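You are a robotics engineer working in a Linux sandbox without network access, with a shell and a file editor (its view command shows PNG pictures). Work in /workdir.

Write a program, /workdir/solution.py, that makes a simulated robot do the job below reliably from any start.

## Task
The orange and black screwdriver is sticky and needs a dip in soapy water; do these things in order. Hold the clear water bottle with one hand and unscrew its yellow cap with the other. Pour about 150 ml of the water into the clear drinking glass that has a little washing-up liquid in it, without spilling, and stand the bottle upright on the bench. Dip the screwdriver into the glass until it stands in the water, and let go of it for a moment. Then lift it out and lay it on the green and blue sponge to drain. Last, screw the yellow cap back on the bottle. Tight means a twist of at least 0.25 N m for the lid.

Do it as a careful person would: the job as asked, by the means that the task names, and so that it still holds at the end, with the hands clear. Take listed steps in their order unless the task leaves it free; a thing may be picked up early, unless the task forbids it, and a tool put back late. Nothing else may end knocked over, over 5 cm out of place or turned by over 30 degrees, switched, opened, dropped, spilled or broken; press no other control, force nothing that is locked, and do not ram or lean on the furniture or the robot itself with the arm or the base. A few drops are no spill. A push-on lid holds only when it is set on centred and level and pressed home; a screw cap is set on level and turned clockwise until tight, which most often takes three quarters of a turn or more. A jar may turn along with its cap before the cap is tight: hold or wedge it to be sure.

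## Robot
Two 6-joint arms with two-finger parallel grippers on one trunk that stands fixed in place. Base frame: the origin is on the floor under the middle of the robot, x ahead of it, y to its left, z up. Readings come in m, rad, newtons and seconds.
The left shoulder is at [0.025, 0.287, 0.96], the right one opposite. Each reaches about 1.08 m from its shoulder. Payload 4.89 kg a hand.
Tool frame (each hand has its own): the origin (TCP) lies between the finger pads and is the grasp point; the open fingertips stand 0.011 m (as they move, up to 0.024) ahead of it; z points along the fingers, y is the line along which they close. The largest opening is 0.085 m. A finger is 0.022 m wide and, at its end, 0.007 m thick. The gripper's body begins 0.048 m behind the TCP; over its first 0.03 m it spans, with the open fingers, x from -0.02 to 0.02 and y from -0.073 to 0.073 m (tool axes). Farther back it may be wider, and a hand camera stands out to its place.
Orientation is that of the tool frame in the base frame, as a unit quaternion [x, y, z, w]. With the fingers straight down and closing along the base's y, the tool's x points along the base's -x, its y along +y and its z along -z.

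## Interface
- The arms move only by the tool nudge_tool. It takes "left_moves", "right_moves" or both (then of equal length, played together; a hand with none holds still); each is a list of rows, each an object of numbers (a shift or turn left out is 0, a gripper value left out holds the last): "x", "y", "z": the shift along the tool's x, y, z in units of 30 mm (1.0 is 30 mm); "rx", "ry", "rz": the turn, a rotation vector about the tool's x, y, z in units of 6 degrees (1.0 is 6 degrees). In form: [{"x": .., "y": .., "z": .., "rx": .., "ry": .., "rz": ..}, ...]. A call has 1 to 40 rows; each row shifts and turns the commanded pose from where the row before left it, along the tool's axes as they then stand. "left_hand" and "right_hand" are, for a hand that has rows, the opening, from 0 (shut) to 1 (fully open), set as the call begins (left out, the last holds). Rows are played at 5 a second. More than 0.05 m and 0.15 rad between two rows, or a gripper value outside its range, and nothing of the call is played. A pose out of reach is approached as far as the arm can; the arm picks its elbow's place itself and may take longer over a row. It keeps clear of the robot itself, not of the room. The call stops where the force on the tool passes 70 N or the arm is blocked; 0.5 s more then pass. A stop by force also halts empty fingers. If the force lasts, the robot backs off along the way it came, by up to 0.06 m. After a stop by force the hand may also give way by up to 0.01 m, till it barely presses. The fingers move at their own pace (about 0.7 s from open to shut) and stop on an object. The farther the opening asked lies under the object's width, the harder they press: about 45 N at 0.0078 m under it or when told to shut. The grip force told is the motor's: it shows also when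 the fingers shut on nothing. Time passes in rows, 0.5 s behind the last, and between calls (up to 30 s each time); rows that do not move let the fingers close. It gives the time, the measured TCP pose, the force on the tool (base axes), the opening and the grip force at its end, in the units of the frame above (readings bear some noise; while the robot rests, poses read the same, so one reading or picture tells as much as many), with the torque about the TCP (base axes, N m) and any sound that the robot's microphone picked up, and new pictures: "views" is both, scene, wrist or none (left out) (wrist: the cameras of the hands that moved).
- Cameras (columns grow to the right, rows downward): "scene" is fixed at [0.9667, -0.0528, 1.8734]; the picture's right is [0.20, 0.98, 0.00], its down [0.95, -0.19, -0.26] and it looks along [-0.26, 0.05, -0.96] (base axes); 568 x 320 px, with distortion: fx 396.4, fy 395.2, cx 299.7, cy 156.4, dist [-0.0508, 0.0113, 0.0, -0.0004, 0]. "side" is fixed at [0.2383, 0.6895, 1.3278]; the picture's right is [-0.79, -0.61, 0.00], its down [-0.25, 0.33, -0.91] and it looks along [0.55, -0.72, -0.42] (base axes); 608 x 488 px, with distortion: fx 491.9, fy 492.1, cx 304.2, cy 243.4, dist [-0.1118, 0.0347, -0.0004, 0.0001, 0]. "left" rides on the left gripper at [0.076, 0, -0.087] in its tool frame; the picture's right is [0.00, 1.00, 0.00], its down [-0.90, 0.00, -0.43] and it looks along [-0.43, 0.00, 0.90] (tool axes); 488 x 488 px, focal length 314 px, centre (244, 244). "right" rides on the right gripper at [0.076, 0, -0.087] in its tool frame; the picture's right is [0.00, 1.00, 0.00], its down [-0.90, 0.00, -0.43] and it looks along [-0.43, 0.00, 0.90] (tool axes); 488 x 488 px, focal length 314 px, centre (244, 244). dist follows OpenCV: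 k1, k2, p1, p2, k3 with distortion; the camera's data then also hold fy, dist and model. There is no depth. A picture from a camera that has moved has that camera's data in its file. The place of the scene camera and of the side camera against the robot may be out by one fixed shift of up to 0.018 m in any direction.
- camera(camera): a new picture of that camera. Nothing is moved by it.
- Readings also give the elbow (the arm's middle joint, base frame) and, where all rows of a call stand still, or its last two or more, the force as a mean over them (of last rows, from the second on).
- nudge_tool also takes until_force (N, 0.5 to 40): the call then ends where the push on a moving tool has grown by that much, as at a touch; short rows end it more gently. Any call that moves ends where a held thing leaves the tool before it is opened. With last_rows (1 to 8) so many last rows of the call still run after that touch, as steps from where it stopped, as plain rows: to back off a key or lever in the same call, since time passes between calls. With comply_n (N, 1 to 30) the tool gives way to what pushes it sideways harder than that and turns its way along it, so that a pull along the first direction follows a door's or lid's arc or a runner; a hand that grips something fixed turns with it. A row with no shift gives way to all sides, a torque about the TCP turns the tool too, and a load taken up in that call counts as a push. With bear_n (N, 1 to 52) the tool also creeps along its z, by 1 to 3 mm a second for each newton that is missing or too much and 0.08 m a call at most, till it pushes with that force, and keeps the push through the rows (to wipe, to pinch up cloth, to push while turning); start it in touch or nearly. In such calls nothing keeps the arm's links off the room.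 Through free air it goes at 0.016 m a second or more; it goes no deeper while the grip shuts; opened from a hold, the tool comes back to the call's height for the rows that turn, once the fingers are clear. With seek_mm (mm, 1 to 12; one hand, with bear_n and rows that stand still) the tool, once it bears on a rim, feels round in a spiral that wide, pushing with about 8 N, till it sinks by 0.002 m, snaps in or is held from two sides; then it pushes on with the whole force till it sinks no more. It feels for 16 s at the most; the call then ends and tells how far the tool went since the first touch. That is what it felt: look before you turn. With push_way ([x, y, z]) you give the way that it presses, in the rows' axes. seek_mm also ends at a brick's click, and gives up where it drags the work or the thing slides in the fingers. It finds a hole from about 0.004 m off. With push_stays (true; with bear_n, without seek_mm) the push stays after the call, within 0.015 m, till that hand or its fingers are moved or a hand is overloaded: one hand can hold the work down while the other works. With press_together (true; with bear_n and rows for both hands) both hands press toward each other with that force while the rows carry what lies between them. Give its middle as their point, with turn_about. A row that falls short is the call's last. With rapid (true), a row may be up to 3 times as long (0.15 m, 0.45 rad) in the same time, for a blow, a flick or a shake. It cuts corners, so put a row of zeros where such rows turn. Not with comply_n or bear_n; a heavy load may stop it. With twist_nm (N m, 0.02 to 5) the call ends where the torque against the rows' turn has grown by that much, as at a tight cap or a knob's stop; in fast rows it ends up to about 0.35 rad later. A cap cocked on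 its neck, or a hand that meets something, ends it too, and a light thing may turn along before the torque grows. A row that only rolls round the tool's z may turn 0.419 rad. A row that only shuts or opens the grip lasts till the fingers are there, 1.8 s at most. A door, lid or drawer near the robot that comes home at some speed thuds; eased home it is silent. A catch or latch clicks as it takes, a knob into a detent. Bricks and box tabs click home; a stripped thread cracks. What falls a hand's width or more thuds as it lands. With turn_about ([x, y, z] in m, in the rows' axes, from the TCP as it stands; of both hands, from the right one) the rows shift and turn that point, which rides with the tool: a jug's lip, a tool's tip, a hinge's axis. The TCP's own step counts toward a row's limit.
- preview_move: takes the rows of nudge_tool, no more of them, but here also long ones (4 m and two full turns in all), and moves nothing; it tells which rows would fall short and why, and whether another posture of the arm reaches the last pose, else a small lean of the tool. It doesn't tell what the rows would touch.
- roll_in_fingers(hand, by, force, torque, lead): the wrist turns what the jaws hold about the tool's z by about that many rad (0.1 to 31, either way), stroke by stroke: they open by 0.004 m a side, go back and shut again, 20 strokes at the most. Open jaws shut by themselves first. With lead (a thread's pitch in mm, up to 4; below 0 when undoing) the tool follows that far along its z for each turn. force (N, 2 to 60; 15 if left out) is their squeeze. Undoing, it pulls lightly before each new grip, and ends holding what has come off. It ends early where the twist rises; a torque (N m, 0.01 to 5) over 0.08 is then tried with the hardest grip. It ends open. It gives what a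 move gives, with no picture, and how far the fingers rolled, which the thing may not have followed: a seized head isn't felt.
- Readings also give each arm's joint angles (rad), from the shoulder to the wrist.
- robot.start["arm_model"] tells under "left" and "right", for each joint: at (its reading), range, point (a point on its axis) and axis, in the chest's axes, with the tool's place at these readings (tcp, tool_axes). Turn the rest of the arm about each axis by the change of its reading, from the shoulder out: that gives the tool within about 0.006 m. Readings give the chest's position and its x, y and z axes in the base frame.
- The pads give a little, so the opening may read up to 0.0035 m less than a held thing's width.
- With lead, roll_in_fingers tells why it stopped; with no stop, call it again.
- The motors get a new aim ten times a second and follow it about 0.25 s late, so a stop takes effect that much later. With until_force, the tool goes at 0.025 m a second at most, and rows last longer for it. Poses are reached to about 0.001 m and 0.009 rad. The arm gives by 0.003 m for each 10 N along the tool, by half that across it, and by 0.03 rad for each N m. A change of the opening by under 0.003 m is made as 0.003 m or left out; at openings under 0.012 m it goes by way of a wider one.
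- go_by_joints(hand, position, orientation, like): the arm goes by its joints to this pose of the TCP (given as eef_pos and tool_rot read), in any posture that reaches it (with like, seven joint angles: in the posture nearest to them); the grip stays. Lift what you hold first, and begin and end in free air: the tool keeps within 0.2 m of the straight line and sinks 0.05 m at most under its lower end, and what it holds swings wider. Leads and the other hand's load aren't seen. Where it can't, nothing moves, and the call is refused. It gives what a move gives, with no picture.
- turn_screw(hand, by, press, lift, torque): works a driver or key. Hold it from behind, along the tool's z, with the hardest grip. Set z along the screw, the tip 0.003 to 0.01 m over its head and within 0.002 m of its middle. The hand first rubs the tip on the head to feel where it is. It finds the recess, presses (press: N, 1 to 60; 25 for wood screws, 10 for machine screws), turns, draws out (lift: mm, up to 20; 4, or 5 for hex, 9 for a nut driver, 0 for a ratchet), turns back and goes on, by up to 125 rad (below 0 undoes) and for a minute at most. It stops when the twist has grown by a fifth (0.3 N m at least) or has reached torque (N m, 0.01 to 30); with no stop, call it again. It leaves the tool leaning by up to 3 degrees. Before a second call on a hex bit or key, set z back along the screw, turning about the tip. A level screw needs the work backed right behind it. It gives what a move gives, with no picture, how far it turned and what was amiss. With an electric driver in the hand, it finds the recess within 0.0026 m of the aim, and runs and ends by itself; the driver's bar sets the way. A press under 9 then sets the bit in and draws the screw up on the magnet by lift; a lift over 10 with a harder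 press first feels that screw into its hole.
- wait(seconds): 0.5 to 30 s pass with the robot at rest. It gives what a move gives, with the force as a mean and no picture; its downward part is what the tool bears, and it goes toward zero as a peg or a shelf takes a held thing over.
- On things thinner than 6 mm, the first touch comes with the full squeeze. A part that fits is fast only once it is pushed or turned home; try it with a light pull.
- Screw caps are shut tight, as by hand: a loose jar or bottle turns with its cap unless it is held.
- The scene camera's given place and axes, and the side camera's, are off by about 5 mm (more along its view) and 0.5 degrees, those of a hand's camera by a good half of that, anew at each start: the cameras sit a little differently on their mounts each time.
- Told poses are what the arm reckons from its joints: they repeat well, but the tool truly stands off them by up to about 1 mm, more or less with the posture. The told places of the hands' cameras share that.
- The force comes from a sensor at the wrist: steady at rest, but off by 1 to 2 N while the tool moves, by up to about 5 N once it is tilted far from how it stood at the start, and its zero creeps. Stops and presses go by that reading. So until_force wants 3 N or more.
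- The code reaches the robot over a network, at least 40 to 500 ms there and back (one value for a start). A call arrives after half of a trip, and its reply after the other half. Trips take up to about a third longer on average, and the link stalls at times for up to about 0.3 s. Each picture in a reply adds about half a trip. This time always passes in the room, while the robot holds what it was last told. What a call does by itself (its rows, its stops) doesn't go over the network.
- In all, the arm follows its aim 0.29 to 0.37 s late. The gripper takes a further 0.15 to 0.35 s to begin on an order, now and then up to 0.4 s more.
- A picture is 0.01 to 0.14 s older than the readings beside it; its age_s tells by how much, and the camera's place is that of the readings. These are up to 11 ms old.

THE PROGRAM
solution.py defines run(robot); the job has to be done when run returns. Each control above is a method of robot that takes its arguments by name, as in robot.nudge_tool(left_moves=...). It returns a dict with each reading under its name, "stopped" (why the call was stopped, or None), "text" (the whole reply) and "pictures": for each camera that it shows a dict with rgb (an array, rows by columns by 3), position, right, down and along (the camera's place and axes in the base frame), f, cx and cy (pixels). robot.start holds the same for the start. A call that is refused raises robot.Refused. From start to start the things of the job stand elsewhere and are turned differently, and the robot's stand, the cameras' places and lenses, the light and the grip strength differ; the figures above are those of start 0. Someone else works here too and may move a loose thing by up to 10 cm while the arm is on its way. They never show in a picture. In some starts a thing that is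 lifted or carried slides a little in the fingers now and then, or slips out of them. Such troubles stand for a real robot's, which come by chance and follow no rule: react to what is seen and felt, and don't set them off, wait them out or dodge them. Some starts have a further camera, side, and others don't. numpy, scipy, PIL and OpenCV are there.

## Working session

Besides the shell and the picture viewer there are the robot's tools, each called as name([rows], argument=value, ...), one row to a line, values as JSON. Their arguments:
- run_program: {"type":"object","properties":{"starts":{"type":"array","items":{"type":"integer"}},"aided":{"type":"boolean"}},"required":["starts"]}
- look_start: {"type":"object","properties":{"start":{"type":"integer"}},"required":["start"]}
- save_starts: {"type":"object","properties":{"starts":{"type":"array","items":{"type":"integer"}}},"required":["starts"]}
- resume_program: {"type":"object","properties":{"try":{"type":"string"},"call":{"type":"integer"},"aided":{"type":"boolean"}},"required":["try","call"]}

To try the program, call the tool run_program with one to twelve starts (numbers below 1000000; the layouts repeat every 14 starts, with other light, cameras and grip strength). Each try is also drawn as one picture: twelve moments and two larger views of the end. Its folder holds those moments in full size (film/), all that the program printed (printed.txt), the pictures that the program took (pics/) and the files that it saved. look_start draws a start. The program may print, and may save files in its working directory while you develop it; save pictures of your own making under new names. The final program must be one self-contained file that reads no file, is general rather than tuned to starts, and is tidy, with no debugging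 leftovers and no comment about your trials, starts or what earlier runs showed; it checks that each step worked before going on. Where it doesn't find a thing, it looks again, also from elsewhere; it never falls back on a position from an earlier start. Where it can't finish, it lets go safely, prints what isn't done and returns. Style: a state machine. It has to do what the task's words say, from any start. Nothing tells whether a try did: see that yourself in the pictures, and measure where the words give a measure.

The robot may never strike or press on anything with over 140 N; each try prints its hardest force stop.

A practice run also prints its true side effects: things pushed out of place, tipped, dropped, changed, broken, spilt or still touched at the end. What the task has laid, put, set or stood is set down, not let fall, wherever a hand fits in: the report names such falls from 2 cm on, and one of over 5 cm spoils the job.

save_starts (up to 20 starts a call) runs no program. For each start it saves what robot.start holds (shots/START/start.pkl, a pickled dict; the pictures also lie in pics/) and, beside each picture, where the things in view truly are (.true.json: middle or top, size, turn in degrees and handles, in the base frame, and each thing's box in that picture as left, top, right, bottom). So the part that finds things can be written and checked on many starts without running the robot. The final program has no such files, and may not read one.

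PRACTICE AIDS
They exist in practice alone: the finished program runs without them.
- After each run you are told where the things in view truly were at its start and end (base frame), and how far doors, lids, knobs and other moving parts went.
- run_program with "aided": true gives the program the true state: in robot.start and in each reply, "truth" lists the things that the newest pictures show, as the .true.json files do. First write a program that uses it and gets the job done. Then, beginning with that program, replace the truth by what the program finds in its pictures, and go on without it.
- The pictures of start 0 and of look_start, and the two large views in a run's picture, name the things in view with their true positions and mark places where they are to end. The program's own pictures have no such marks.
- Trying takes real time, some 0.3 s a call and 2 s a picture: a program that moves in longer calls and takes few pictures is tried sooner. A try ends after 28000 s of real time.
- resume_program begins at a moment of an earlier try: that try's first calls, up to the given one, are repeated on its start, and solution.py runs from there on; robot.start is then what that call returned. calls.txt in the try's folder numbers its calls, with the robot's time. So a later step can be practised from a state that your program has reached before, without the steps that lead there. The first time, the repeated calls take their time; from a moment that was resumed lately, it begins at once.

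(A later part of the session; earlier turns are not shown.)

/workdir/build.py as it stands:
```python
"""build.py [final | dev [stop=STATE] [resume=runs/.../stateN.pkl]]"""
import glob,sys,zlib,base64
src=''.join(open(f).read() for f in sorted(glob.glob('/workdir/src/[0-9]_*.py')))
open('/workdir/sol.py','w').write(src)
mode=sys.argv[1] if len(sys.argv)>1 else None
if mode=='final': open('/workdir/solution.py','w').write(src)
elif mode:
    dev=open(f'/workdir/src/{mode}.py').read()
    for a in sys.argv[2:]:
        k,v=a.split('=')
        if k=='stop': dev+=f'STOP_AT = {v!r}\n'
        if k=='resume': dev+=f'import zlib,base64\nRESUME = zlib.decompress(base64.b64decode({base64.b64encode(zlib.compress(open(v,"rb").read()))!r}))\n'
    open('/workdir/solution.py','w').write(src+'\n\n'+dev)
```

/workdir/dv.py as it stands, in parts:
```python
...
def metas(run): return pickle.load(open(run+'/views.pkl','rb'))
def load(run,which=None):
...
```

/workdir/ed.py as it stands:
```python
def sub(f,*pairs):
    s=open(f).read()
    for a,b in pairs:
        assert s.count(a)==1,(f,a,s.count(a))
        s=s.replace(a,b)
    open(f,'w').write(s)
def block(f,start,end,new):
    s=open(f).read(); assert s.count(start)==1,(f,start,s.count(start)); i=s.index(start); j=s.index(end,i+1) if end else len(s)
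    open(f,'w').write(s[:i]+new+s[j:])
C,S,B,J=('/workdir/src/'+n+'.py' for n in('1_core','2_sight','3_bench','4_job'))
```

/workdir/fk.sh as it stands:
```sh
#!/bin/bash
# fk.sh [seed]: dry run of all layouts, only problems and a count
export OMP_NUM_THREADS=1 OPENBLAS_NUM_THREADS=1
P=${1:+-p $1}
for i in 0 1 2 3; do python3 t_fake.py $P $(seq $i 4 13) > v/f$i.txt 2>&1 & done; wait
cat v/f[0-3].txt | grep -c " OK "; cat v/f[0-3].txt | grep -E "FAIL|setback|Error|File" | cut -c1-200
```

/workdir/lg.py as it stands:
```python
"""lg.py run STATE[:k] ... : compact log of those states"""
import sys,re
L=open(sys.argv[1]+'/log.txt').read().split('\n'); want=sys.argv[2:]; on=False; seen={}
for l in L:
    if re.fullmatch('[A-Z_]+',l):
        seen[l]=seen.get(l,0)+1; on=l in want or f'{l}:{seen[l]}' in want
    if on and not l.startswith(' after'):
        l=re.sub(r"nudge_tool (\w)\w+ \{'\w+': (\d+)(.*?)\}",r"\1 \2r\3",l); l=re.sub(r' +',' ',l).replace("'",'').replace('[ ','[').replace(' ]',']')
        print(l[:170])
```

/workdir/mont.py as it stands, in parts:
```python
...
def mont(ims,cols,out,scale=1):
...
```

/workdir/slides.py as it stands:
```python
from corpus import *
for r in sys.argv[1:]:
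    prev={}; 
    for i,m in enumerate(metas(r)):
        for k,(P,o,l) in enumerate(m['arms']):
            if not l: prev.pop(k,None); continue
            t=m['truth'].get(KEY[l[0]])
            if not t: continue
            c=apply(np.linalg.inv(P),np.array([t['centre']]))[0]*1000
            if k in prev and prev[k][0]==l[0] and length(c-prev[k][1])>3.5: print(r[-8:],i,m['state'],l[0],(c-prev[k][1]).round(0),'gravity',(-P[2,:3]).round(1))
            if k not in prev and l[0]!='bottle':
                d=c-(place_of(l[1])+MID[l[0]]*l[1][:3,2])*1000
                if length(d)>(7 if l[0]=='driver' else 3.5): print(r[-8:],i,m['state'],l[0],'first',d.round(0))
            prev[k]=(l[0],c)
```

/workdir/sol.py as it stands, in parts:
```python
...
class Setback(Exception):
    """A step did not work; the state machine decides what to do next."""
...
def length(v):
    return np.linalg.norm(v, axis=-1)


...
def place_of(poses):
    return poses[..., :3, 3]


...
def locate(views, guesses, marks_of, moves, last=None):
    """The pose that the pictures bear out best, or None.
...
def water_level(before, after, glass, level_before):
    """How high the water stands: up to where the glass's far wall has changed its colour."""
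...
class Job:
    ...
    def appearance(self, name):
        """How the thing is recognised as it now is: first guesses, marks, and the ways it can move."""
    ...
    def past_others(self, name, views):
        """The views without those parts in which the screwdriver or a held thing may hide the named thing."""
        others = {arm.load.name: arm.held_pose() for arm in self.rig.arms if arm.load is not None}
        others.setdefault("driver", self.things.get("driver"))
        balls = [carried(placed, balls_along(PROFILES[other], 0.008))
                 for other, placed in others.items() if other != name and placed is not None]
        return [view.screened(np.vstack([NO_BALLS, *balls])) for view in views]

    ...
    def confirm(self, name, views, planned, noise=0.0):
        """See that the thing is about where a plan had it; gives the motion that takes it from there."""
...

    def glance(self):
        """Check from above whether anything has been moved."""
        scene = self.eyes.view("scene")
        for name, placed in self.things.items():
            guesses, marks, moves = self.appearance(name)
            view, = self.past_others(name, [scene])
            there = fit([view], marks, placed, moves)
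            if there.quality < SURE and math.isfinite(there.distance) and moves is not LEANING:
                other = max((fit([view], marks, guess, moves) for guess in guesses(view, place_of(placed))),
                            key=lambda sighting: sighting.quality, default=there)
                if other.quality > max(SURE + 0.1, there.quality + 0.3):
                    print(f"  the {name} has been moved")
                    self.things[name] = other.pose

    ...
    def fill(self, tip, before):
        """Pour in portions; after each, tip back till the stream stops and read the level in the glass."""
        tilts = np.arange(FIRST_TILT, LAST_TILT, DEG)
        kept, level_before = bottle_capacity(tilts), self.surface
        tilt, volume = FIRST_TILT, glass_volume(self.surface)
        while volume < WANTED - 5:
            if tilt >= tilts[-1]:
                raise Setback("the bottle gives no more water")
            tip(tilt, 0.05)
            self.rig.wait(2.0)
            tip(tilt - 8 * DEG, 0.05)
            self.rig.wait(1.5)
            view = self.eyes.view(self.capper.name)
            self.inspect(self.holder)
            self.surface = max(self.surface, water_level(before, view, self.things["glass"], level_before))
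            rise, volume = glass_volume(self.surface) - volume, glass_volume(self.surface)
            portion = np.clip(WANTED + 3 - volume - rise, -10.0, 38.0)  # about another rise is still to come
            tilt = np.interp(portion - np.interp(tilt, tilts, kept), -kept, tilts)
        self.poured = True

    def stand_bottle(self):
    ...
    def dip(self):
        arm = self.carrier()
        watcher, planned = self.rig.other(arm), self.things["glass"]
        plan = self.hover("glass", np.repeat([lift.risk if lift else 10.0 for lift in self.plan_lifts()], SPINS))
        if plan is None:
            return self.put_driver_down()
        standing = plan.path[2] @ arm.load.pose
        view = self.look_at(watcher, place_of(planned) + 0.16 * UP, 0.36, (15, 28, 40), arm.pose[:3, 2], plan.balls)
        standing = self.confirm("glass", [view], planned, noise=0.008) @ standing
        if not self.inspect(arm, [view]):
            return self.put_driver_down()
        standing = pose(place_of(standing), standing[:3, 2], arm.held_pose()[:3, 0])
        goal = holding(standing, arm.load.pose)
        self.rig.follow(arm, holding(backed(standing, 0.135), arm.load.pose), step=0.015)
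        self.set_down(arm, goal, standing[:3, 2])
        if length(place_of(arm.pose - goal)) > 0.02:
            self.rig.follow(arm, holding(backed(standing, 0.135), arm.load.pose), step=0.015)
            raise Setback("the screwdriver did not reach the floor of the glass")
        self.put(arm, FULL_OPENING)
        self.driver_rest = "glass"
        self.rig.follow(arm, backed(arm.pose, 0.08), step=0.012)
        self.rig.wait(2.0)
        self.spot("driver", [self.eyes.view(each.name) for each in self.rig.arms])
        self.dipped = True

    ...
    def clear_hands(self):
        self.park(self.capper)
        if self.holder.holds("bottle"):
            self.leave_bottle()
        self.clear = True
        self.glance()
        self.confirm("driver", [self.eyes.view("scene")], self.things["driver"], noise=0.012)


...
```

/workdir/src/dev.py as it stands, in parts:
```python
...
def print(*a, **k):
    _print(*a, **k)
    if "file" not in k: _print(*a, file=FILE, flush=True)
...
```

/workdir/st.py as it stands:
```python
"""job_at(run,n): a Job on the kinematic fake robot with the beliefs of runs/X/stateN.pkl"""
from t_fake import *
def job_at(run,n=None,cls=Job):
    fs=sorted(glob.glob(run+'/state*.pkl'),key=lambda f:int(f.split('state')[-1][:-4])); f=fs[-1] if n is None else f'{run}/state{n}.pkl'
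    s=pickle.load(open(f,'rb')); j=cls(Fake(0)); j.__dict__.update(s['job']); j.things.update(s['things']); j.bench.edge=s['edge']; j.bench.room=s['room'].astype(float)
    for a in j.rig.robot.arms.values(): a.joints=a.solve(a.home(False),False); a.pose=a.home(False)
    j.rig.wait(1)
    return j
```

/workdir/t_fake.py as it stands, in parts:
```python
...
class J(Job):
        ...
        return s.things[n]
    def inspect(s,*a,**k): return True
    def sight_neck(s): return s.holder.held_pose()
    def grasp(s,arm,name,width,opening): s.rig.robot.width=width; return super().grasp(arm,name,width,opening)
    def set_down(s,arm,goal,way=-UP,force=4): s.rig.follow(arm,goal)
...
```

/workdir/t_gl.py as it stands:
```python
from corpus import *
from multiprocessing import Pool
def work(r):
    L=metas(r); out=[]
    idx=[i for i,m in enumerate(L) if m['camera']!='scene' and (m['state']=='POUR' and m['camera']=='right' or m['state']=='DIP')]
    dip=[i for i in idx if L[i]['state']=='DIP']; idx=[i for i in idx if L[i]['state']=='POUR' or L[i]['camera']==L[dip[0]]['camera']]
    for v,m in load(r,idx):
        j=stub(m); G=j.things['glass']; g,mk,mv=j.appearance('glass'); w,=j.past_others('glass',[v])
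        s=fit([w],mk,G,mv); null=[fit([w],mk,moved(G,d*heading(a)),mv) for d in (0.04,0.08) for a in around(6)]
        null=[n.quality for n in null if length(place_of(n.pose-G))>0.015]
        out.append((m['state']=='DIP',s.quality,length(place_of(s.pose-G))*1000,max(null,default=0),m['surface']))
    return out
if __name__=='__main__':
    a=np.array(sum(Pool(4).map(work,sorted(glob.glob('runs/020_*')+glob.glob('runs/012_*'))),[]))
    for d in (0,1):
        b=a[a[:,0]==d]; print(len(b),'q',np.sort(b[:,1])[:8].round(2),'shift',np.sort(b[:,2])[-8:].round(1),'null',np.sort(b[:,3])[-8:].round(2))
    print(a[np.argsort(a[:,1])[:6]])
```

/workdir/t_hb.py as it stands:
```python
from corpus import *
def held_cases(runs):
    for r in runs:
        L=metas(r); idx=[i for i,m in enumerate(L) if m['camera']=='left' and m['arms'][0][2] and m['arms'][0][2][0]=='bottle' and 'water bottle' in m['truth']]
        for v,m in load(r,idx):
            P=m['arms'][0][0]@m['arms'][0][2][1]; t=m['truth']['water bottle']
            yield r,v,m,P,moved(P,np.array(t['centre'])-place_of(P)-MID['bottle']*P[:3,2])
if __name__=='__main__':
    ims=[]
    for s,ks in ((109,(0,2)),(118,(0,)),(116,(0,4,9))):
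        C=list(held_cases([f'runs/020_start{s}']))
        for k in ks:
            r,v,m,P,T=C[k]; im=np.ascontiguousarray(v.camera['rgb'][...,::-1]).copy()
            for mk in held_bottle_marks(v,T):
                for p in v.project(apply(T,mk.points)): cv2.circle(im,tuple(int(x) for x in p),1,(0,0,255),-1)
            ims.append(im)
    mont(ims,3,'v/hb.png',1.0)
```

```bash
cd /workdir && sed -i "s/    dip=\[i for i in idx if L\[i\]\['state'\]=='DIP'\]; idx=.*/    dip=[i for i in idx if L[i]['state']=='DIP']; idx=[i for i in idx if L[i]['state']=='POUR'][1:]+[i for i in range(dip[0]+2,dip[0]+4) if L[i]['camera']==L[dip[0]]['camera']] if dip else []/; s/m\['state'\]=='DIP',s.quality/m['state']!='POUR',s.quality/" t_gl.py && OMP_NUM_THREADS=1 python3 t_gl.py
```

```text
265 q [0.41 0.42 0.42 0.42 0.42 0.45 0.47 0.47] shift [ 4.1  4.3  4.4  5.3 10.3 11.3 15.  16.5] null [0.55 0.56 0.56 0.56 0.57 0.58 0.59 0.65]
19 q [0.68 0.69 0.76 0.8  0.81 0.81 0.83 0.83] shift [2.3 3.1 3.1 3.6 4.  4.1 4.3 4.6] null [0.32 0.33 0.33 0.37 0.38 0.39 0.45 0.49]
[[0.    0.414 1.74  0.55  0.049]
 [0.    0.422 1.246 0.318 0.019]
 [0.    0.423 1.571 0.568 0.061]
 [0.    0.424 0.659 0.588 0.018]
 [0.    0.425 0.956 0.563 0.038]
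 [0.    0.453 0.404 0.344 0.031]]
```

```bash
cd /workdir && sed -i "s/        j=stub(m); G=j.things\['glass'\]/        j=stub(m); j.surface=L[min(m['i']+2-(r.split('\/')[1]<'020'),len(L)-1)]['surface']; G=j.things['glass']/" t_gl.py && OMP_NUM_THREADS=1 python3 t_gl.py
```

```text
265 q [0.63 0.63 0.64 0.64 0.66 0.66 0.66 0.66] shift [2.9 3.2 3.3 3.3 3.4 3.5 4.3 5.3] null [0.4  0.41 0.41 0.42 0.43 0.43 0.44 0.44]
19 q [0.68 0.69 0.76 0.8  0.81 0.81 0.83 0.83] shift [2.3 3.1 3.1 3.6 4.  4.1 4.3 4.6] null [0.32 0.33 0.33 0.37 0.38 0.39 0.45 0.49]
[[0.    0.632 3.314 0.287 0.018]
 [0.    0.635 1.557 0.333 0.049]
 [0.    0.635 1.815 0.316 0.063]
 [0.    0.638 0.546 0.376 0.018]
 [0.    0.658 2.124 0.288 0.064]
 [0.    0.659 1.753 0.318 0.058]]
```

```bash
cd /workdir && python3 - <<'EOF'
from ed import *
sub(J,('''    def glance(self):
''','''    def unmoved(self, name, views):
        """Whether the views show the thing where it is thought to be."""
        found = locate(self.past_others(name, views), *self.appearance(name), self.things[name])
        return found is not None and length(place_of(found - self.things[name])) < 0.012

    def glance(self):
'''),
('''            view = self.eyes.view(self.capper.name)
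            self.inspect(self.holder)
            self.surface = max(self.surface, water_level(before, view, self.things["glass"], level_before))
''','''            self.inspect(self.holder)
            view, known = self.eyes.view(self.capper.name), self.surface
            self.surface = max(known, water_level(before, view, self.things["glass"], level_before))
            if not self.unmoved("glass", [view]):
                self.surface = known
                raise Setback("the glass is no longer under the bottle")
'''),
('''        if length(place_of(arm.pose - goal)) > 0.02:
''','''        if length(place_of(arm.pose - goal)) > 0.02 or not self.unmoved("glass", [self.eyes.view(watcher.name)]):
'''),
('''        self.confirm("driver", [self.eyes.view("scene")], self.things["driver"], noise=0.012)
''','''        if not self.unmoved("driver", [self.eyes.view("scene")]):
            self.missing["driver"] = self.things["driver"]
'''))
sub('t_fake.py',('''    def inspect(s,*a,**k): return True
''','''    def inspect(s,*a,**k): return True
    def unmoved(s,*a): return True
'''))
EOF
python3 build.py dev; python3 t_fake.py 3 | cut -c1-60
```

```text
3  OK t317 cpu7 HOLD0.6 UNSC0.1 PUT_0.2 POUR2.1 POUR0.8 [gl 
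```

run_program(starts=[111,119,120,121,122,123,124,125,126,127,128,129], aided=true)

```text
start 111: the program ran to its end; ended at 579 s after 224 calls; force stops 0; side effects: none; picture: runs/021_start111/film.png
truly, at the start (base frame, m): water bottle middle [0.622, 0.032, 0.856], turned -122.0 degrees; drinking glass middle [0.691, -0.252, 0.805], turned 20.0 degrees; repair bench top top [0.96, -0.07, 0.75], turned 0.0 degrees; cross screwdriver middle [0.722, -0.431, 0.765], turned 106.0 degrees; sponge middle [0.636, 0.387, 0.766]; lid middle [0.622, 0.032, 0.96], turned -122.0 degrees
truly, at the end (base frame, m): water bottle middle [0.639, -0.12, 0.856], turned -111.0 degrees; drinking glass middle [0.689, -0.252, 0.805], turned 20.0 degrees; repair bench top top [0.96, -0.07, 0.75], turned 0.0 degrees; cross screwdriver middle [0.642, 0.422, 0.796], turned 83.0 degrees; sponge middle [0.636, 0.387, 0.766]; lid middle [0.639, -0.12, 0.96], turned -42.0 degrees
truly, parts that move: tape rewind key slides from 0 (shut) to 4 (open) mm: -0 at the start, -0 to -0 on the way, -0 at the end; tape play key slides from 0 (shut) to 4 (open) mm: -0 at the start, -0 to -0 on the way, -0 at the end; tape stop key slides from 0 (shut) to 4 (open) mm: -0 at the start, -0 to -0 on the way, -0 at the end; pedal footswitch slides from 0 (shut) to 3 (open) mm: -0 at the start, -0 to -0 on the way, -0 at the end; echo time knob turns from 0 (shut) to 270 (open) degrees: 0 at the start, 0 to 0 on the way, 0 at the end; echo mix knob turns from 0 (shut) to 270 (open) degrees: 0 at the start, 0 to 0 on the way, 0 at the end; tape record key slides from 0 (shut) to 4 (open) mm: -0 at the start, -0 to -0 on the way, -0 at the end; tape volume knob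 turns from 0 (shut) to 270 (open) degrees: 0 at the start, 0 to 0 on the way, 0 at the end
SURVEY
HOLD_BOTTLE
STEADY_BOTTLE
UNSCREW
PUT_CAP_DOWN
POUR
STAND_BOTTLE
TAKE_DRIVER
DIP
TAKE_DRIVER
DRAIN
HOLD_BOTTLE
STEADY_BOTTLE
TAKE_CAP
SCREW_ON
CLEAR_HANDS
Done, with about 149 ml poured.

start 119: the program ran to its end; ended at 523 s after 227 calls; force stops 0; side effects: none; picture: runs/021_start119/film.png
truly, at the start (base frame, m): water bottle middle [0.753, 0.303, 0.856], turned 88.0 degrees; drinking glass middle [0.795, -0.005, 0.805], turned 101.0 degrees; cross screwdriver middle [0.699, -0.493, 0.765], turned 61.0 degrees; sponge middle [0.688, 0.502, 0.766]; lid middle [0.753, 0.303, 0.96], turned 88.0 degrees
truly, at the end (base frame, m): water bottle middle [0.638, -0.357, 0.856], turned 47.0 degrees; drinking glass middle [0.797, -0.005, 0.805], turned 101.0 degrees; cross screwdriver middle [0.673, 0.476, 0.795], turned -107.0 degrees; sponge middle [0.688, 0.502, 0.766]; lid middle [0.638, -0.357, 0.96], turned -122.0 degrees
truly, parts that move: tape stop key slides from 0 (shut) to 4 (open) mm: -0 at the start, -0 to -0 on the way, -0 at the end; tape rewind key slides from 0 (shut) to 4 (open) mm: -0 at the start, -0 to -0 on the way, -0 at the end; tape play key slides from 0 (shut) to 4 (open) mm: -0 at the start, -0 to -0 on the way, -0 at the end; tape record key slides from 0 (shut) to 4 (open) mm: -0 at the start, -0 to -0 on the way, -0 at the end; tape volume knob turns from 0 (shut) to 270 (open) degrees: 0 at the start, 0 to 0 on the way, 0 at the end; tape recorder lid turns from 0 (shut) to 100 (open) degrees: -0 at the start, -0 to -0 on the way, -0 at the end; pedal power switch slides from 0 (shut) to 12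 (open) mm: 0 at the start, 0 to 0 on the way, 0 at the end; pedal footswitch slides from 0 (shut) to 3 (open) mm: -0 at the start, -0 to -0 on the way, -0 at the end
SURVEY
HOLD_BOTTLE
STEADY_BOTTLE
UNSCREW
PUT_CAP_DOWN
POUR
STAND_BOTTLE
TAKE_DRIVER
DIP
TAKE_DRIVER
DRAIN
HOLD_BOTTLE
STEADY_BOTTLE
TAKE_CAP
SCREW_ON
CLEAR_HANDS
Done, with about 147 ml poured.

start 120: the program ran to its end; ended at 492 s after 225 calls; force stops 0; side effects: spilled 44 ml or g; something was spilt; picture: runs/021_start120/film.png
truly, at the start (base frame, m): water bottle middle [0.717, 0.088, 0.856], turned 33.0 degrees; drinking glass middle [0.797, -0.182, 0.805], turned -22.0 degrees; repair bench top top [0.96, -0.02, 0.75], turned 0.0 degrees; cross screwdriver middle [0.753, -0.076, 0.765], turned 168.0 degrees; sponge middle [0.801, 0.425, 0.766]; lid middle [0.717, 0.088, 0.96], turned 33.0 degrees
truly, at the end (base frame, m): water bottle middle [0.621, -0.312, 0.856], turned 14.0 degrees; drinking glass middle [0.797, -0.182, 0.805], turned -22.0 degrees; repair bench top top [0.96, -0.02, 0.75], turned 0.0 degrees; cross screwdriver middle [0.78, 0.4, 0.793], turned -125.0 degrees; sponge middle [0.801, 0.425, 0.766]; lid middle [0.621, -0.312, 0.96], turned 135.0 degrees
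truly, parts that move: tape stop key slides from 0 (shut) to 4 (open) mm: -0 at the start, -0 to -0 on the way, -0 at the end; pedal footswitch slides from 0 (shut) to 3 (open) mm: -0 at the start, -0 to -0 on the way, -0 at the end; pedal power switch slides from 0 (shut) to 12 (open) mm: 0 at the start, 0 to 0 on the way, 0 at the end; echo time knob turns from 0 (shut) to 270 (open) degrees: 0 at the start, 0 to 0 on the way, 0 at the end; dock copy key slides from 0 (shut) to 3 (open) mm: -0 at the start, -0 to -0 on the way, -0 at the end; tape record key slides from 0 (shut) to 4 (open) mm: -0 at the start, -0 to -0 on the way, -0 at the end; tape play key slides from 0 (shut) to 4 (open) mm: -0 at the start, -0 to -0 on the way, -0 at the end; tape rewind key slides from 0 (shut) to 4 (open) mm: -0 at the start, -0 to -0 on the way, -0 at the end
SURVEY
HOLD_BOTTLE
STEADY_BOTTLE
UNSCREW
PUT_CAP_DOWN
POUR
STAND_BOTTLE
TAKE_DRIVER
DIP
TAKE_DRIVER
  setback: the driver is not where the plan had it
TAKE_DRIVER
DRAIN
HOLD_BOTTLE
STEADY_BOTTLE
TAKE_CAP
SCREW_ON
CLEAR_HANDS
Done, with about 147 ml poured.

start 121: the program ran to its end; ended at 499 s after 234 calls; force stops 0; side effects: none; picture: runs/021_start121/film.png
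truly, at the start (base frame, m): water bottle middle [0.779, 0.077, 0.856], turned -174.0 degrees; drinking glass middle [0.79, -0.205, 0.805], turned -164.0 degrees; repair bench top top [0.96, -0.07, 0.75], turned 0.0 degrees; cross screwdriver middle [0.68, -0.339, 0.765], turned -9.0 degrees; sponge middle [0.79, 0.298, 0.766]; lid middle [0.779, 0.077, 0.96], turned -174.0 degrees
truly, at the end (base frame, m): water bottle middle [0.758, -0.04, 0.856], turned -144.0 degrees; drinking glass middle [0.79, -0.205, 0.805], turned -164.0 degrees; repair bench top top [0.96, -0.07, 0.75], turned 0.0 degrees; cross screwdriver middle [0.783, 0.267, 0.796], turned -102.0 degrees; sponge middle [0.79, 0.298, 0.766]
truly, parts that move: tape rewind key slides from 0 (shut) to 4 (open) mm: -0 at the start, -0 to -0 on the way, -0 at the end; tape play key slides from 0 (shut) to 4 (open) mm: -0 at the start, -0 to -0 on the way, -0 at the end; tape stop key slides from 0 (shut) to 4 (open) mm: -0 at the start, -0 to -0 on the way, -0 at the end; tape volume knob turns from 0 (shut) to 270 (open) degrees: 0 at the start, 0 to 0 on the way, 0 at the end; pedal power switch slides from 0 (shut) to 12 (open) mm: 0 at the start, 0 to 0 on the way, 0 at the end; pedal footswitch slides from 0 (shut) to 3 (open) mm: -0 at the start, -0 to -0 on the way, -0 at the end; dock copy key slides from 0 (shut) to 3 (open) mm: -0 at the start, -0 to -0 on the way, -0 at the end; tape record key slides from 0 (shut) to 4 (open) mm: -0 at the start, -0 to -0 on the way, -0 at the end
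SURVEY
HOLD_BOTTLE
STEADY_BOTTLE
UNSCREW
PUT_CAP_DOWN
POUR
STAND_BOTTLE
TAKE_DRIVER
DIP
TAKE_DRIVER
DRAIN
HOLD_BOTTLE
STEADY_BOTTLE
TAKE_CAP
SCREW_ON
CLEAR_HANDS
Done, with about 154 ml poured.

start 122: the program ran to its end; ended at 522 s after 231 calls; force stops 0; side effects: none; picture: runs/021_start122/film.png
truly, at the start (base frame, m): water bottle middle [0.631, 0.225, 0.856], turned -68.0 degrees; drinking glass middle [0.69, -0.219, 0.805], turned -48.0 degrees; repair bench top top [0.96, -0.02, 0.75], turned 0.0 degrees; cross screwdriver middle [0.778, -0.372, 0.765], turned -33.0 degrees; sponge middle [0.727, 0.061, 0.766]; lid middle [0.631, 0.225, 0.96], turned -68.0 degrees
truly, at the end (base frame, m): water bottle middle [0.801, -0.12, 0.856], turned -97.0 degrees; drinking glass middle [0.69, -0.219, 0.805], turned -48.0 degrees; repair bench top top [0.96, -0.02, 0.75], turned 0.0 degrees; cross screwdriver middle [0.732, 0.093, 0.795], turned 78.0 degrees; sponge middle [0.727, 0.061, 0.766]
truly, parts that move: tape stop key slides from 0 (shut) to 4 (open) mm: -0 at the start, -0 to -0 on the way, -0 at the end; tape rewind key slides from 0 (shut) to 4 (open) mm: -0 at the start, -0 to -0 on the way, -0 at the end; tape volume knob turns from 0 (shut) to 270 (open) degrees: 0 at the start, 0 to 0 on the way, 0 at the end; tape play key slides from 0 (shut) to 4 (open) mm: -0 at the start, -0 to -0 on the way, -0 at the end; pedal footswitch slides from 0 (shut) to 3 (open) mm: -0 at the start, -0 to -0 on the way, -0 at the end; pedal power switch slides from 0 (shut) to 12 (open) mm: 0 at the start, 0 to 0 on the way, 0 at the end; dock copy key slides from 0 (shut) to 3 (open) mm: -0 at the start, -0 to -0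 on the way, -0 at the end; echo time knob turns from 0 (shut) to 270 (open) degrees: 0 at the start, 0 to 0 on the way, 0 at the end
SURVEY
HOLD_BOTTLE
STEADY_BOTTLE
UNSCREW
PUT_CAP_DOWN
POUR
STAND_BOTTLE
TAKE_DRIVER
DIP
TAKE_DRIVER
DRAIN
HOLD_BOTTLE
STEADY_BOTTLE
TAKE_CAP
SCREW_ON
CLEAR_HANDS
Done, with about 152 ml poured.

start 123: the program ran to its end; ended at 816 s after 364 calls; force stops 0; side effects: none; picture: runs/021_start123/film.png
truly, at the start (base frame, m): water bottle middle [0.714, 0.102, 0.856], turned -109.0 degrees; drinking glass middle [0.851, -0.066, 0.805], turned -5.0 degrees; repair bench top top [1.01, -0.02, 0.75], turned 0.0 degrees; cross screwdriver middle [0.857, -0.336, 0.765], turned -139.0 degrees; sponge middle [0.701, 0.351, 0.766]; lid middle [0.714, 0.102, 0.96], turned -110.0 degrees
truly, at the end (base frame, m): water bottle middle [0.689, 0.04, 0.856], turned -79.0 degrees; drinking glass middle [0.851, -0.066, 0.805], turned -5.0 degrees; repair bench top top [1.01, -0.02, 0.75], turned 0.0 degrees; cross screwdriver middle [0.732, 0.358, 0.794], turned 15.0 degrees; sponge middle [0.701, 0.351, 0.766]
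truly, parts that move: pedal footswitch slides from 0 (shut) to 3 (open) mm: -0 at the start, -0 to -0 on the way, -0 at the end; echo mix knob turns from 0 (shut) to 270 (open) degrees: 0 at the start, 0 to 0 on the way, 0 at the end; echo time knob turns from 0 (shut) to 270 (open) degrees: 0 at the start, 0 to 0 on the way, 0 at the end; tape rewind key slides from 0 (shut) to 4 (open) mm: -0 at the start, -0 to -0 on the way, -0 at the end; tape play key slides from 0 (shut) to 4 (open) mm: -0 at the start, -0 to -0 on the way, -0 at the end; tape stop key slides from 0 (shut) to 4 (open) mm: -0 at the start, -0 to -0 on the way, -0 at the end; tape record key slides from 0 (shut) to 4 (open) mm: -0 at the start, -0 to -0 on the way, -0 at the end; tape volume knob turns from 0 (shut) to 270 (open) degrees: 0 at the start, 0 to 0 on the way, 0 at the end
SURVEY
HOLD_BOTTLE
STEADY_BOTTLE
UNSCREW
PUT_CAP_DOWN
  setback: the cap slipped out of the fingers
SEARCH
POUR
STAND_BOTTLE
TAKE_DRIVER
DIP
TAKE_DRIVER
DRAIN
HOLD_BOTTLE
STEADY_BOTTLE
TAKE_CAP
SCREW_ON
  setback: the cap slipped out of the fingers
SEARCH
TAKE_CAP
SCREW_ON
  setback: the cap slipped out of the fingers
SEARCH
TAKE_CAP
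  setback: the cap slipped out of the fingers
SEARCH
TAKE_CAP
SCREW_ON
  setback: the cap has not sunk onto the thread
TAKE_CAP
SCREW_ON
  setback: the cap has not sunk onto the thread
TAKE_CAP
SCREW_ON
  setback: the cap has not sunk onto the thread
TAKE_CAP
Not done: screwing the cap on; clearing the hands.

start 124: the program ran to its end; ended at 598 s after 246 calls; force stops 0; side effects: none; picture: runs/021_start124/film.png
truly, at the start (base frame, m): water bottle middle [0.68, 0.235, 0.856], turned 38.0 degrees; drinking glass middle [0.783, 0.078, 0.805], turned -62.0 degrees; repair bench top top [1.01, -0.02, 0.75], turned 0.0 degrees; cross screwdriver middle [0.722, -0.472, 0.765], turned -56.0 degrees; sponge middle [0.732, 0.393, 0.766]; lid middle [0.68, 0.235, 0.96], turned 38.0 degrees
truly, at the end (base frame, m): water bottle middle [0.767, -0.121, 0.856], turned 13.0 degrees; drinking glass middle [0.783, 0.078, 0.805], turned -62.0 degrees; repair bench top top [1.01, -0.02, 0.75], turned 0.0 degrees; cross screwdriver middle [0.706, 0.373, 0.795], turned -120.0 degrees; sponge middle [0.732, 0.393, 0.766]
truly, parts that move: tape stop key slides from 0 (shut) to 4 (open) mm: -0 at the start, -0 to -0 on the way, -0 at the end; tape rewind key slides from 0 (shut) to 4 (open) mm: -0 at the start, -0 to -0 on the way, -0 at the end; tape play key slides from 0 (shut) to 4 (open) mm: -0 at the start, -0 to -0 on the way, -0 at the end; tape volume knob turns from 0 (shut) to 270 (open) degrees: 0 at the start, 0 to 0 on the way, 0 at the end; pedal footswitch slides from 0 (shut) to 3 (open) mm: -0 at the start, -0 to -0 on the way, -0 at the end; echo mix knob turns from 0 (shut) to 270 (open) degrees: 0 at the start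, 0 to 0 on the way, 0 at the end; echo time knob turns from 0 (shut) to 270 (open) degrees: 0 at the start, 0 to 0 on the way, 0 at the end; tape record key slides from 0 (shut) to 4 (open) mm: -0 at the start, -0 to -0 on the way, -0 at the end
SURVEY
HOLD_BOTTLE
STEADY_BOTTLE
UNSCREW
PUT_CAP_DOWN
POUR
STAND_BOTTLE
TAKE_DRIVER
DIP
TAKE_DRIVER
  setback: the driver is not where the plan had it
TAKE_DRIVER
  setback: the driver is not where the plan had it
TAKE_DRIVER
DRAIN
HOLD_BOTTLE
STEADY_BOTTLE
TAKE_CAP
SCREW_ON
CLEAR_HANDS
Done, with about 149 ml poured.

start 125: the program ran to its end; ended at 466 s after 213 calls; force stops 0; side effects: none; picture: runs/021_start125/film.png
truly, at the start (base frame, m): water bottle middle [0.622, 0.032, 0.856], turned -122.0 degrees; drinking glass middle [0.691, -0.252, 0.805], turned 20.0 degrees; repair bench top top [0.96, -0.07, 0.75], turned 0.0 degrees; cross screwdriver middle [0.722, -0.431, 0.765], turned 106.0 degrees; sponge middle [0.636, 0.387, 0.766]; lid middle [0.622, 0.032, 0.96], turned -122.0 degrees
truly, at the end (base frame, m): water bottle middle [0.634, -0.12, 0.856], turned -124.0 degrees; drinking glass middle [0.691, -0.252, 0.805], turned 20.0 degrees; repair bench top top [0.96, -0.07, 0.75], turned 0.0 degrees; cross screwdriver middle [0.642, 0.421, 0.796], turned 85.0 degrees; sponge middle [0.636, 0.387, 0.766]; lid middle [0.634, -0.12, 0.96], turned 3.0 degrees
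truly, parts that move: tape rewind key slides from 0 (shut) to 4 (open) mm: -0 at the start, -0 to -0 on the way, -0 at the end; tape play key slides from 0 (shut) to 4 (open) mm: -0 at the start, -0 to -0 on the way, -0 at the end; tape stop key slides from 0 (shut) to 4 (open) mm: -0 at the start, -0 to -0 on the way, -0 at the end; pedal power switch slides from 0 (shut) to 12 (open) mm: 0 at the start, 0 to 0 on the way, 0 at the end; echo time knob turns from 0 (shut) to 270 (open) degrees: 0 at the start, 0 to 0 on the way, 0 at the end; echo mix knob turns from 0 (shut) to 270 (open) degrees: 0 at the start, 0 to 0 on the way, 0 at the end; tape record key slides from 0 (shut) to 4 (open) mm: -0 at the start, -0 to -0 on the way, -0 at the end; tape volume knob turns from 0 (shut) to 270 (open) degrees: 0 at the start, 0 to 0 on the way, 0 at the end
SURVEY
HOLD_BOTTLE
STEADY_BOTTLE
UNSCREW
PUT_CAP_DOWN
POUR
STAND_BOTTLE
TAKE_DRIVER
DIP
TAKE_DRIVER
DRAIN
HOLD_BOTTLE
STEADY_BOTTLE
TAKE_CAP
SCREW_ON
CLEAR_HANDS
Done, with about 149 ml poured.

start 126: the program ran to its end; ended at 516 s after 209 calls; force stops 0; side effects: none; picture: runs/021_start126/film.png
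truly, at the start (base frame, m): water bottle middle [0.816, 0.039, 0.856], turned 134.0 degrees; drinking glass middle [0.871, -0.215, 0.805], turned -4.0 degrees; repair bench top top [1.01, -0.07, 0.75], turned 0.0 degrees; cross screwdriver middle [0.737, -0.384, 0.765], turned 3.0 degrees; sponge middle [0.849, 0.367, 0.766]; lid middle [0.816, 0.039, 0.96], turned 134.0 degrees
truly, at the end (base frame, m): water bottle middle [0.689, -0.2, 0.856], turned 105.0 degrees; drinking glass middle [0.871, -0.215, 0.805], turned -4.0 degrees; repair bench top top [1.01, -0.07, 0.75], turned 0.0 degrees; cross screwdriver middle [0.841, 0.398, 0.794], turned 94.0 degrees; sponge middle [0.849, 0.367, 0.766]; lid middle [0.689, -0.2, 0.96], turned -11.0 degrees
truly, parts that move: tape stop key slides from 0 (shut) to 4 (open) mm: -0 at the start, -0 to -0 on the way, -0 at the end; pedal footswitch slides from 0 (shut) to 3 (open) mm: -0 at the start, -0 to -0 on the way, -0 at the end; pedal power switch slides from 0 (shut) to 12 (open) mm: 0 at the start, 0 to 0 on the way, 0 at the end; dock copy key slides from 0 (shut) to 3 (open) mm: -0 at the start, -0 to -0 on the way, -0 at the end; tape rewind key slides from 0 (shut) to 4 (open) mm: -0 at the start, -0 to -0 on the way, -0 at the end; tape play key slides from 0 (shut) to 4 (open) mm: -0 at the start, -0 to -0 on the way, -0 at the end; tape record key slides from 0 (shut) to 4 (open) mm: -0 at the start, -0 to -0 on the way, -0 at the end; tape volume knob turns from 0 (shut) to 270 (open) degrees: 0 at the start, 0 to 0 on the way, 0 at the end
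SURVEY
HOLD_BOTTLE
STEADY_BOTTLE
UNSCREW
PUT_CAP_DOWN
POUR
STAND_BOTTLE
TAKE_DRIVER
DIP
TAKE_DRIVER
DRAIN
HOLD_BOTTLE
STEADY_BOTTLE
TAKE_CAP
SCREW_ON
CLEAR_HANDS
Done, with about 147 ml poured.

start 127: the program ran to its end; ended at 531 s after 223 calls; force stops 0; side effects: none; picture: runs/021_start127/film.png
truly, at the start (base frame, m): water bottle middle [0.719, 0.374, 0.856], turned -88.0 degrees; drinking glass middle [0.722, 0.049, 0.805], turned 94.0 degrees; repair bench top top [0.96, 0.03, 0.75], turned 0.0 degrees; cross screwdriver middle [0.733, -0.352, 0.765], turned -94.0 degrees; sponge middle [0.614, 0.402, 0.766]; lid middle [0.719, 0.374, 0.96], turned -88.0 degrees
truly, at the end (base frame, m): water bottle middle [0.643, -0.403, 0.856], turned -176.0 degrees; drinking glass middle [0.722, 0.049, 0.805], turned 94.0 degrees; repair bench top top [0.96, 0.03, 0.75], turned 0.0 degrees; cross screwdriver middle [0.615, 0.435, 0.796], turned 107.0 degrees; sponge middle [0.614, 0.402, 0.766]; lid middle [0.643, -0.403, 0.96], turned -55.0 degrees
truly, parts that move: tape stop key slides from 0 (shut) to 4 (open) mm: -0 at the start, -0 to -0 on the way, -0 at the end; tape rewind key slides from 0 (shut) to 4 (open) mm: -0 at the start, -0 to -0 on the way, -0 at the end; tape volume knob turns from 0 (shut) to 270 (open) degrees: 0 at the start, 0 to 0 on the way, 0 at the end; tape play key slides from 0 (shut) to 4 (open) mm: -0 at the start, -0 to -0 on the way, -0 at the end; tape record key slides from 0 (shut) to 4 (open) mm: -0 at the start, -0 to -0 on the way, -0 at the end; dock copy key slides from 0 (shut) to 3 (open) mm: -0 at the start, -0 to -0 on the way, -0 at the end; pedal power switch slides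 from 0 (shut) to 12 (open) mm: 0 at the start, 0 to 0 on the way, 0 at the end; pedal footswitch slides from 0 (shut) to 3 (open) mm: -0 at the start, -0 to -0 on the way, -0 at the end
SURVEY
HOLD_BOTTLE
STEADY_BOTTLE
UNSCREW
PUT_CAP_DOWN
POUR
STAND_BOTTLE
TAKE_DRIVER
DIP
TAKE_DRIVER
DRAIN
HOLD_BOTTLE
STEADY_BOTTLE
TAKE_CAP
SCREW_ON
CLEAR_HANDS
Done, with about 146 ml poured.

start 128: the program ran to its end; ended at 483 s after 225 calls; force stops 0; side effects: none; picture: runs/021_start128/film.png
truly, at the start (base frame, m): water bottle middle [0.765, 0.049, 0.856], turned -13.0 degrees; drinking glass middle [0.661, -0.035, 0.805], turned 100.0 degrees; repair bench top top [0.96, -0.02, 0.75], turned 0.0 degrees; cross screwdriver middle [0.779, -0.346, 0.765], turned -5.0 degrees; sponge middle [0.675, 0.251, 0.766]; lid middle [0.765, 0.049, 0.96], turned -13.0 degrees
truly, at the end (base frame, m): water bottle middle [0.755, 0.055, 0.856], turned -23.0 degrees; drinking glass middle [0.659, -0.034, 0.805], turned 100.0 degrees; repair bench top top [0.96, -0.02, 0.75], turned 0.0 degrees; cross screwdriver middle [0.71, 0.26, 0.795], turned 34.0 degrees; sponge middle [0.675, 0.251, 0.766]
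truly, parts that move: tape stop key slides from 0 (shut) to 4 (open) mm: -0 at the start, -0 to -0 on the way, -0 at the end; pedal footswitch slides from 0 (shut) to 3 (open) mm: -0 at the start, -0 to -0 on the way, -0 at the end; echo time knob turns from 0 (shut) to 270 (open) degrees: 0 at the start, 0 to 0 on the way, 0 at the end; tape volume knob turns from 0 (shut) to 270 (open) degrees: 0 at the start, 0 to 0 on the way, 0 at the end; tape rewind key slides from 0 (shut) to 4 (open) mm: -0 at the start, -0 to -0 on the way, -0 at the end; pedal power switch slides from 0 (shut) to 12 (open) mm: 0 at the start, 0 to 0 on the way, 0 at the end
SURVEY
HOLD_BOTTLE
STEADY_BOTTLE
UNSCREW
PUT_CAP_DOWN
POUR
STAND_BOTTLE
TAKE_DRIVER
DIP
TAKE_DRIVER
DRAIN
HOLD_BOTTLE
STEADY_BOTTLE
TAKE_CAP
SCREW_ON
CLEAR_HANDS
Done, with about 150 ml poured.

start 129: the program ran to its end; ended at 503 s after 221 calls; force stops 0; side effects: none; picture: runs/021_start129/film.png
truly, at the start (base frame, m): water bottle middle [0.673, 0.114, 0.856], turned 173.0 degrees; drinking glass middle [0.795, 0.015, 0.805], turned 122.0 degrees; repair bench top top [0.96, -0.07, 0.75], turned 0.0 degrees; cross screwdriver middle [0.67, -0.482, 0.765], turned 61.0 degrees; sponge middle [0.778, 0.366, 0.766]; lid middle [0.673, 0.114, 0.96], turned 173.0 degrees
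truly, at the end (base frame, m): water bottle middle [0.64, -0.359, 0.856], turned 158.0 degrees; drinking glass middle [0.795, 0.015, 0.805], turned 122.0 degrees; repair bench top top [0.96, -0.07, 0.75], turned 0.0 degrees; cross screwdriver middle [0.748, 0.381, 0.796], turned 149.0 degrees; sponge middle [0.778, 0.366, 0.766]; lid middle [0.64, -0.359, 0.96], turned -37.0 degrees
truly, parts that move: tape rewind key slides from 0 (shut) to 4 (open) mm: -0 at the start, -0 to -0 on the way, -0 at the end; tape play key slides from 0 (shut) to 4 (open) mm: -0 at the start, -0 to -0 on the way, -0 at the end; tape stop key slides from 0 (shut) to 4 (open) mm: -0 at the start, -0 to -0 on the way, -0 at the end; tape volume knob turns from 0 (shut) to 270 (open) degrees: 0 at the start, 0 to 0 on the way, 0 at the end; pedal power switch slides from 0 (shut) to 12 (open) mm: 0 at the start, 0 to 0 on the way, 0 at the end; pedal footswitch slides from 0 (shut) to 3 (open) mm: -0 at the start, -0 to -0 on the way, -0 at the end; echo mix knob turns from 0 (shut) to 270 (open) degrees: 0 at the start, 0 to 0 on the way, 0 at the end; echo time knob turns from 0 (shut) to 270 (open) degrees: 0 at the start, 0 to 0 on the way, 0 at the end
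SURVEY
HOLD_BOTTLE
STEADY_BOTTLE
UNSCREW
PUT_CAP_DOWN
POUR
STAND_BOTTLE
TAKE_DRIVER
DIP
TAKE_DRIVER
DRAIN
HOLD_BOTTLE
STEADY_BOTTLE
TAKE_CAP
SCREW_ON
CLEAR_HANDS
Done, with about 149 ml poured.
```

```bash
cd /workdir; python3 lg.py runs/021_start120 POUR | grep -E "level|spot|inspect|OFF" | cut -c1-150 | head -40; python3 slides.py runs/021_start12[03]; grep -E "left the tool" runs/021_start123/log.txt | grep -v TEXT | sed 's/  */ /g' | cut -c1-130; python3 - <<'EOF'
from dv import *
L=metas('runs/021_start123'); prev=None
for i,m in enumerate(L):
    t=m['truth'].get('lid')
    if t and 'cap' in m['things']:
        k=(t['centre'],t.get('tilt'))
        if k!=prev: print(i,m['state'],k)
        prev=k
EOF
```

```text
 view 13 right OFF held bottle [-0. -3. 16.] tilt 6 vs 0
 spot glass [0.7972 -0.1847 0.75] moved [-0.7 -3.8 0.] err [0.2 -2.7 0.] tilt 0
 view 14 left OFF held bottle [-0. -3. 16.] tilt 6 vs 0
 inspect bottle False moved [0. 0. 0.] deg 0.0 before err [-0.3 -3.3 16.1] tilt 6 after err [-0.3 -3.3 16.1] tilt 6
 view 15 left OFF held bottle [12. 0. 18.] tilt 38 vs 37
 inspect bottle False moved [0. 0. 0.] deg 0.0 before err [11.9 0.4 17.8] tilt 38 after err [11.9 0.4 17.8] tilt 38
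 view 16 right OFF held bottle [12. 0. 18.] tilt 38 vs 37
 level 0.0180 ml 0 tilt 37.3
 view 17 left OFF held bottle [18. 3. 11.] tilt 62 vs 62
 inspect bottle False moved [0. 0. 0.] deg 0.0 before err [18.5 2.7 11.3] tilt 62 after err [18.5 2.7 11.3] tilt 62
 view 18 right OFF held bottle [18. 3. 11.] tilt 62 vs 62
 level 0.0180 ml 0 tilt 62.0
 view 19 left OFF held bottle [19. 3. 9.] tilt 67 vs 67
 inspect bottle False moved [0. 0. 0.] deg 0.0 before err [18.9 2.9 9.2] tilt 67 after err [18.9 2.9 9.2] tilt 67
 view 20 right OFF held bottle [19. 3. 9.] tilt 67 vs 67
 level 0.0180 ml 0 tilt 67.1
 view 21 left OFF held bottle [20. 3. 8.] tilt 70 vs 70
 inspect bottle False moved [0. 0. 0.] deg 0.0 before err [19.5 3. 8.1] tilt 70 after err [19.5 3. 8.1] tilt 70
 view 22 right OFF held bottle [20. 3. 8.] tilt 70 vs 70
 level 0.0180 ml 0 tilt 70.3
 view 23 left OFF held bottle [20. 3. 7.] tilt 72 vs 72
 inspect bottle False moved [0. 0. 0.] deg 0.0 before err [20. 3.1 7.5] tilt 72 after err [20. 3.1 7.5] tilt 72
 view 24 right OFF held bottle [20. 3. 7.] tilt 72 vs 72
 level 0.0180 ml 0 tilt 72.2
 view 25 left OFF held bottle [19. 3. 7.] tilt 74 vs 74
 inspect bottle False moved [0. 0. 0.] deg 0.0 before err [19.3 2.9 7.3] tilt 74 after err [19.3 2.9 7.3] tilt 74
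 view 26 right OFF held bottle [19. 3. 7.] tilt 74 vs 74
 level 0.0275 ml 26 tilt 73.9
 view 27 left OFF held bottle [27. 1. 8.] tilt 76 vs 75
 inspect bottle False moved [0. 0. 0.] deg 0.0 before err [26.9 1.3 7.9] tilt 76 after err [26.9 1.3 7.9] tilt 76
 view 28 right OFF held bottle [27. 1. 8.] tilt 76 vs 75
 level 0.0400 ml 61 tilt 75.4
 view 29 left OFF held bottle [26. 2. 7.] tilt 78 vs 78
 inspect bottle False moved [0. 0. 0.] deg 0.0 before err [26.4 1.8 6.8] tilt 78 after err [26.4 1.8 6.8] tilt 78
 view 30 right OFF held bottle [26. 2. 7.] tilt 78 vs 78
 level 0.0495 ml 89 tilt 77.6
 view 31 left OFF held bottle [27. 2. 6.] tilt 79 vs 79
 inspect bottle False moved [0. 0. 0.] deg 0.0 before err [27. 1.9 6.1] tilt 79 after err [27. 1.9 6.1] tilt 79
 view 32 right OFF held bottle [27. 2. 6.] tilt 79 vs 79
 level 0.0540 ml 103 tilt 78.9
start120 13 POUR bottle [-16.   0.  -3.] gravity [-1.  0. -0.]
start120 15 POUR bottle [-5. -1.  0.] gravity [-0.8 -0.6  0. ]
start120 27 POUR bottle [-7.  1. -3.] gravity [-0.2 -1.   0. ]
start120 37 POUR bottle [ 0.  0. -4.] gravity [-0.2 -1.   0. ]
start120 42 STAND_BOTTLE bottle [ 3. -1. -4.] gravity [-1.  0.  0.]
 #32 t=103.0 nudge_tool right {'right_moves': 38} [ 0.848 -0.5206 0.8842] F [-0.2 -0.2 0.3] w 0.0 stopped in row 38 (right hand): 
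 #196 t=403.7 nudge_tool right {'right_moves': 38} [ 0.7695 -0.2029 0.9654] F [0. 0. 0.4] w 0.0 stopped in row 19 (right hand): th
 #225 t=481.5 nudge_tool right {'right_moves': 5} [ 0.8474 -0.3604 0.805 ] F [-1. 0.4 0.4] w 0.0 stopped in row 5 (right hand): th
 #244 t=518.5 nudge_tool right {'right_moves': 7} [ 0.8529 -0.3686 0.8424] F [-0.3 0. -0.3] w 0.0 stopped in row 7 (right hand): t
46 TAKE_DRIVER ([0.849, -0.519, 0.756], 180)
69 TAKE_CAP ([0.778, -0.237, 0.756], 180)
80 TAKE_CAP ([0.851, -0.368, 0.756], 180)
87 TAKE_CAP ([0.864, -0.379, 0.756], 180)
93 TAKE_CAP ([0.809, -0.443, 0.756], 180)
```

```bash
cd /workdir && cat > t.py <<'EOF'
from t_hb import *
ims=[]
V={m['i']:(v,m) for v,m in load('runs/021_start120',[13,14,15,16,27,28])}
for i in (14,15,27,13,16,28):
    v,m=V[i]; im=np.ascontiguousarray(v.camera['rgb'][...,::-1]).copy(); ims.append(cv2.resize(im,(420,420)))
mont(ims,3,'v/a.png',1.0)
EOF
python3 t.py
```

```text
(no output)
```

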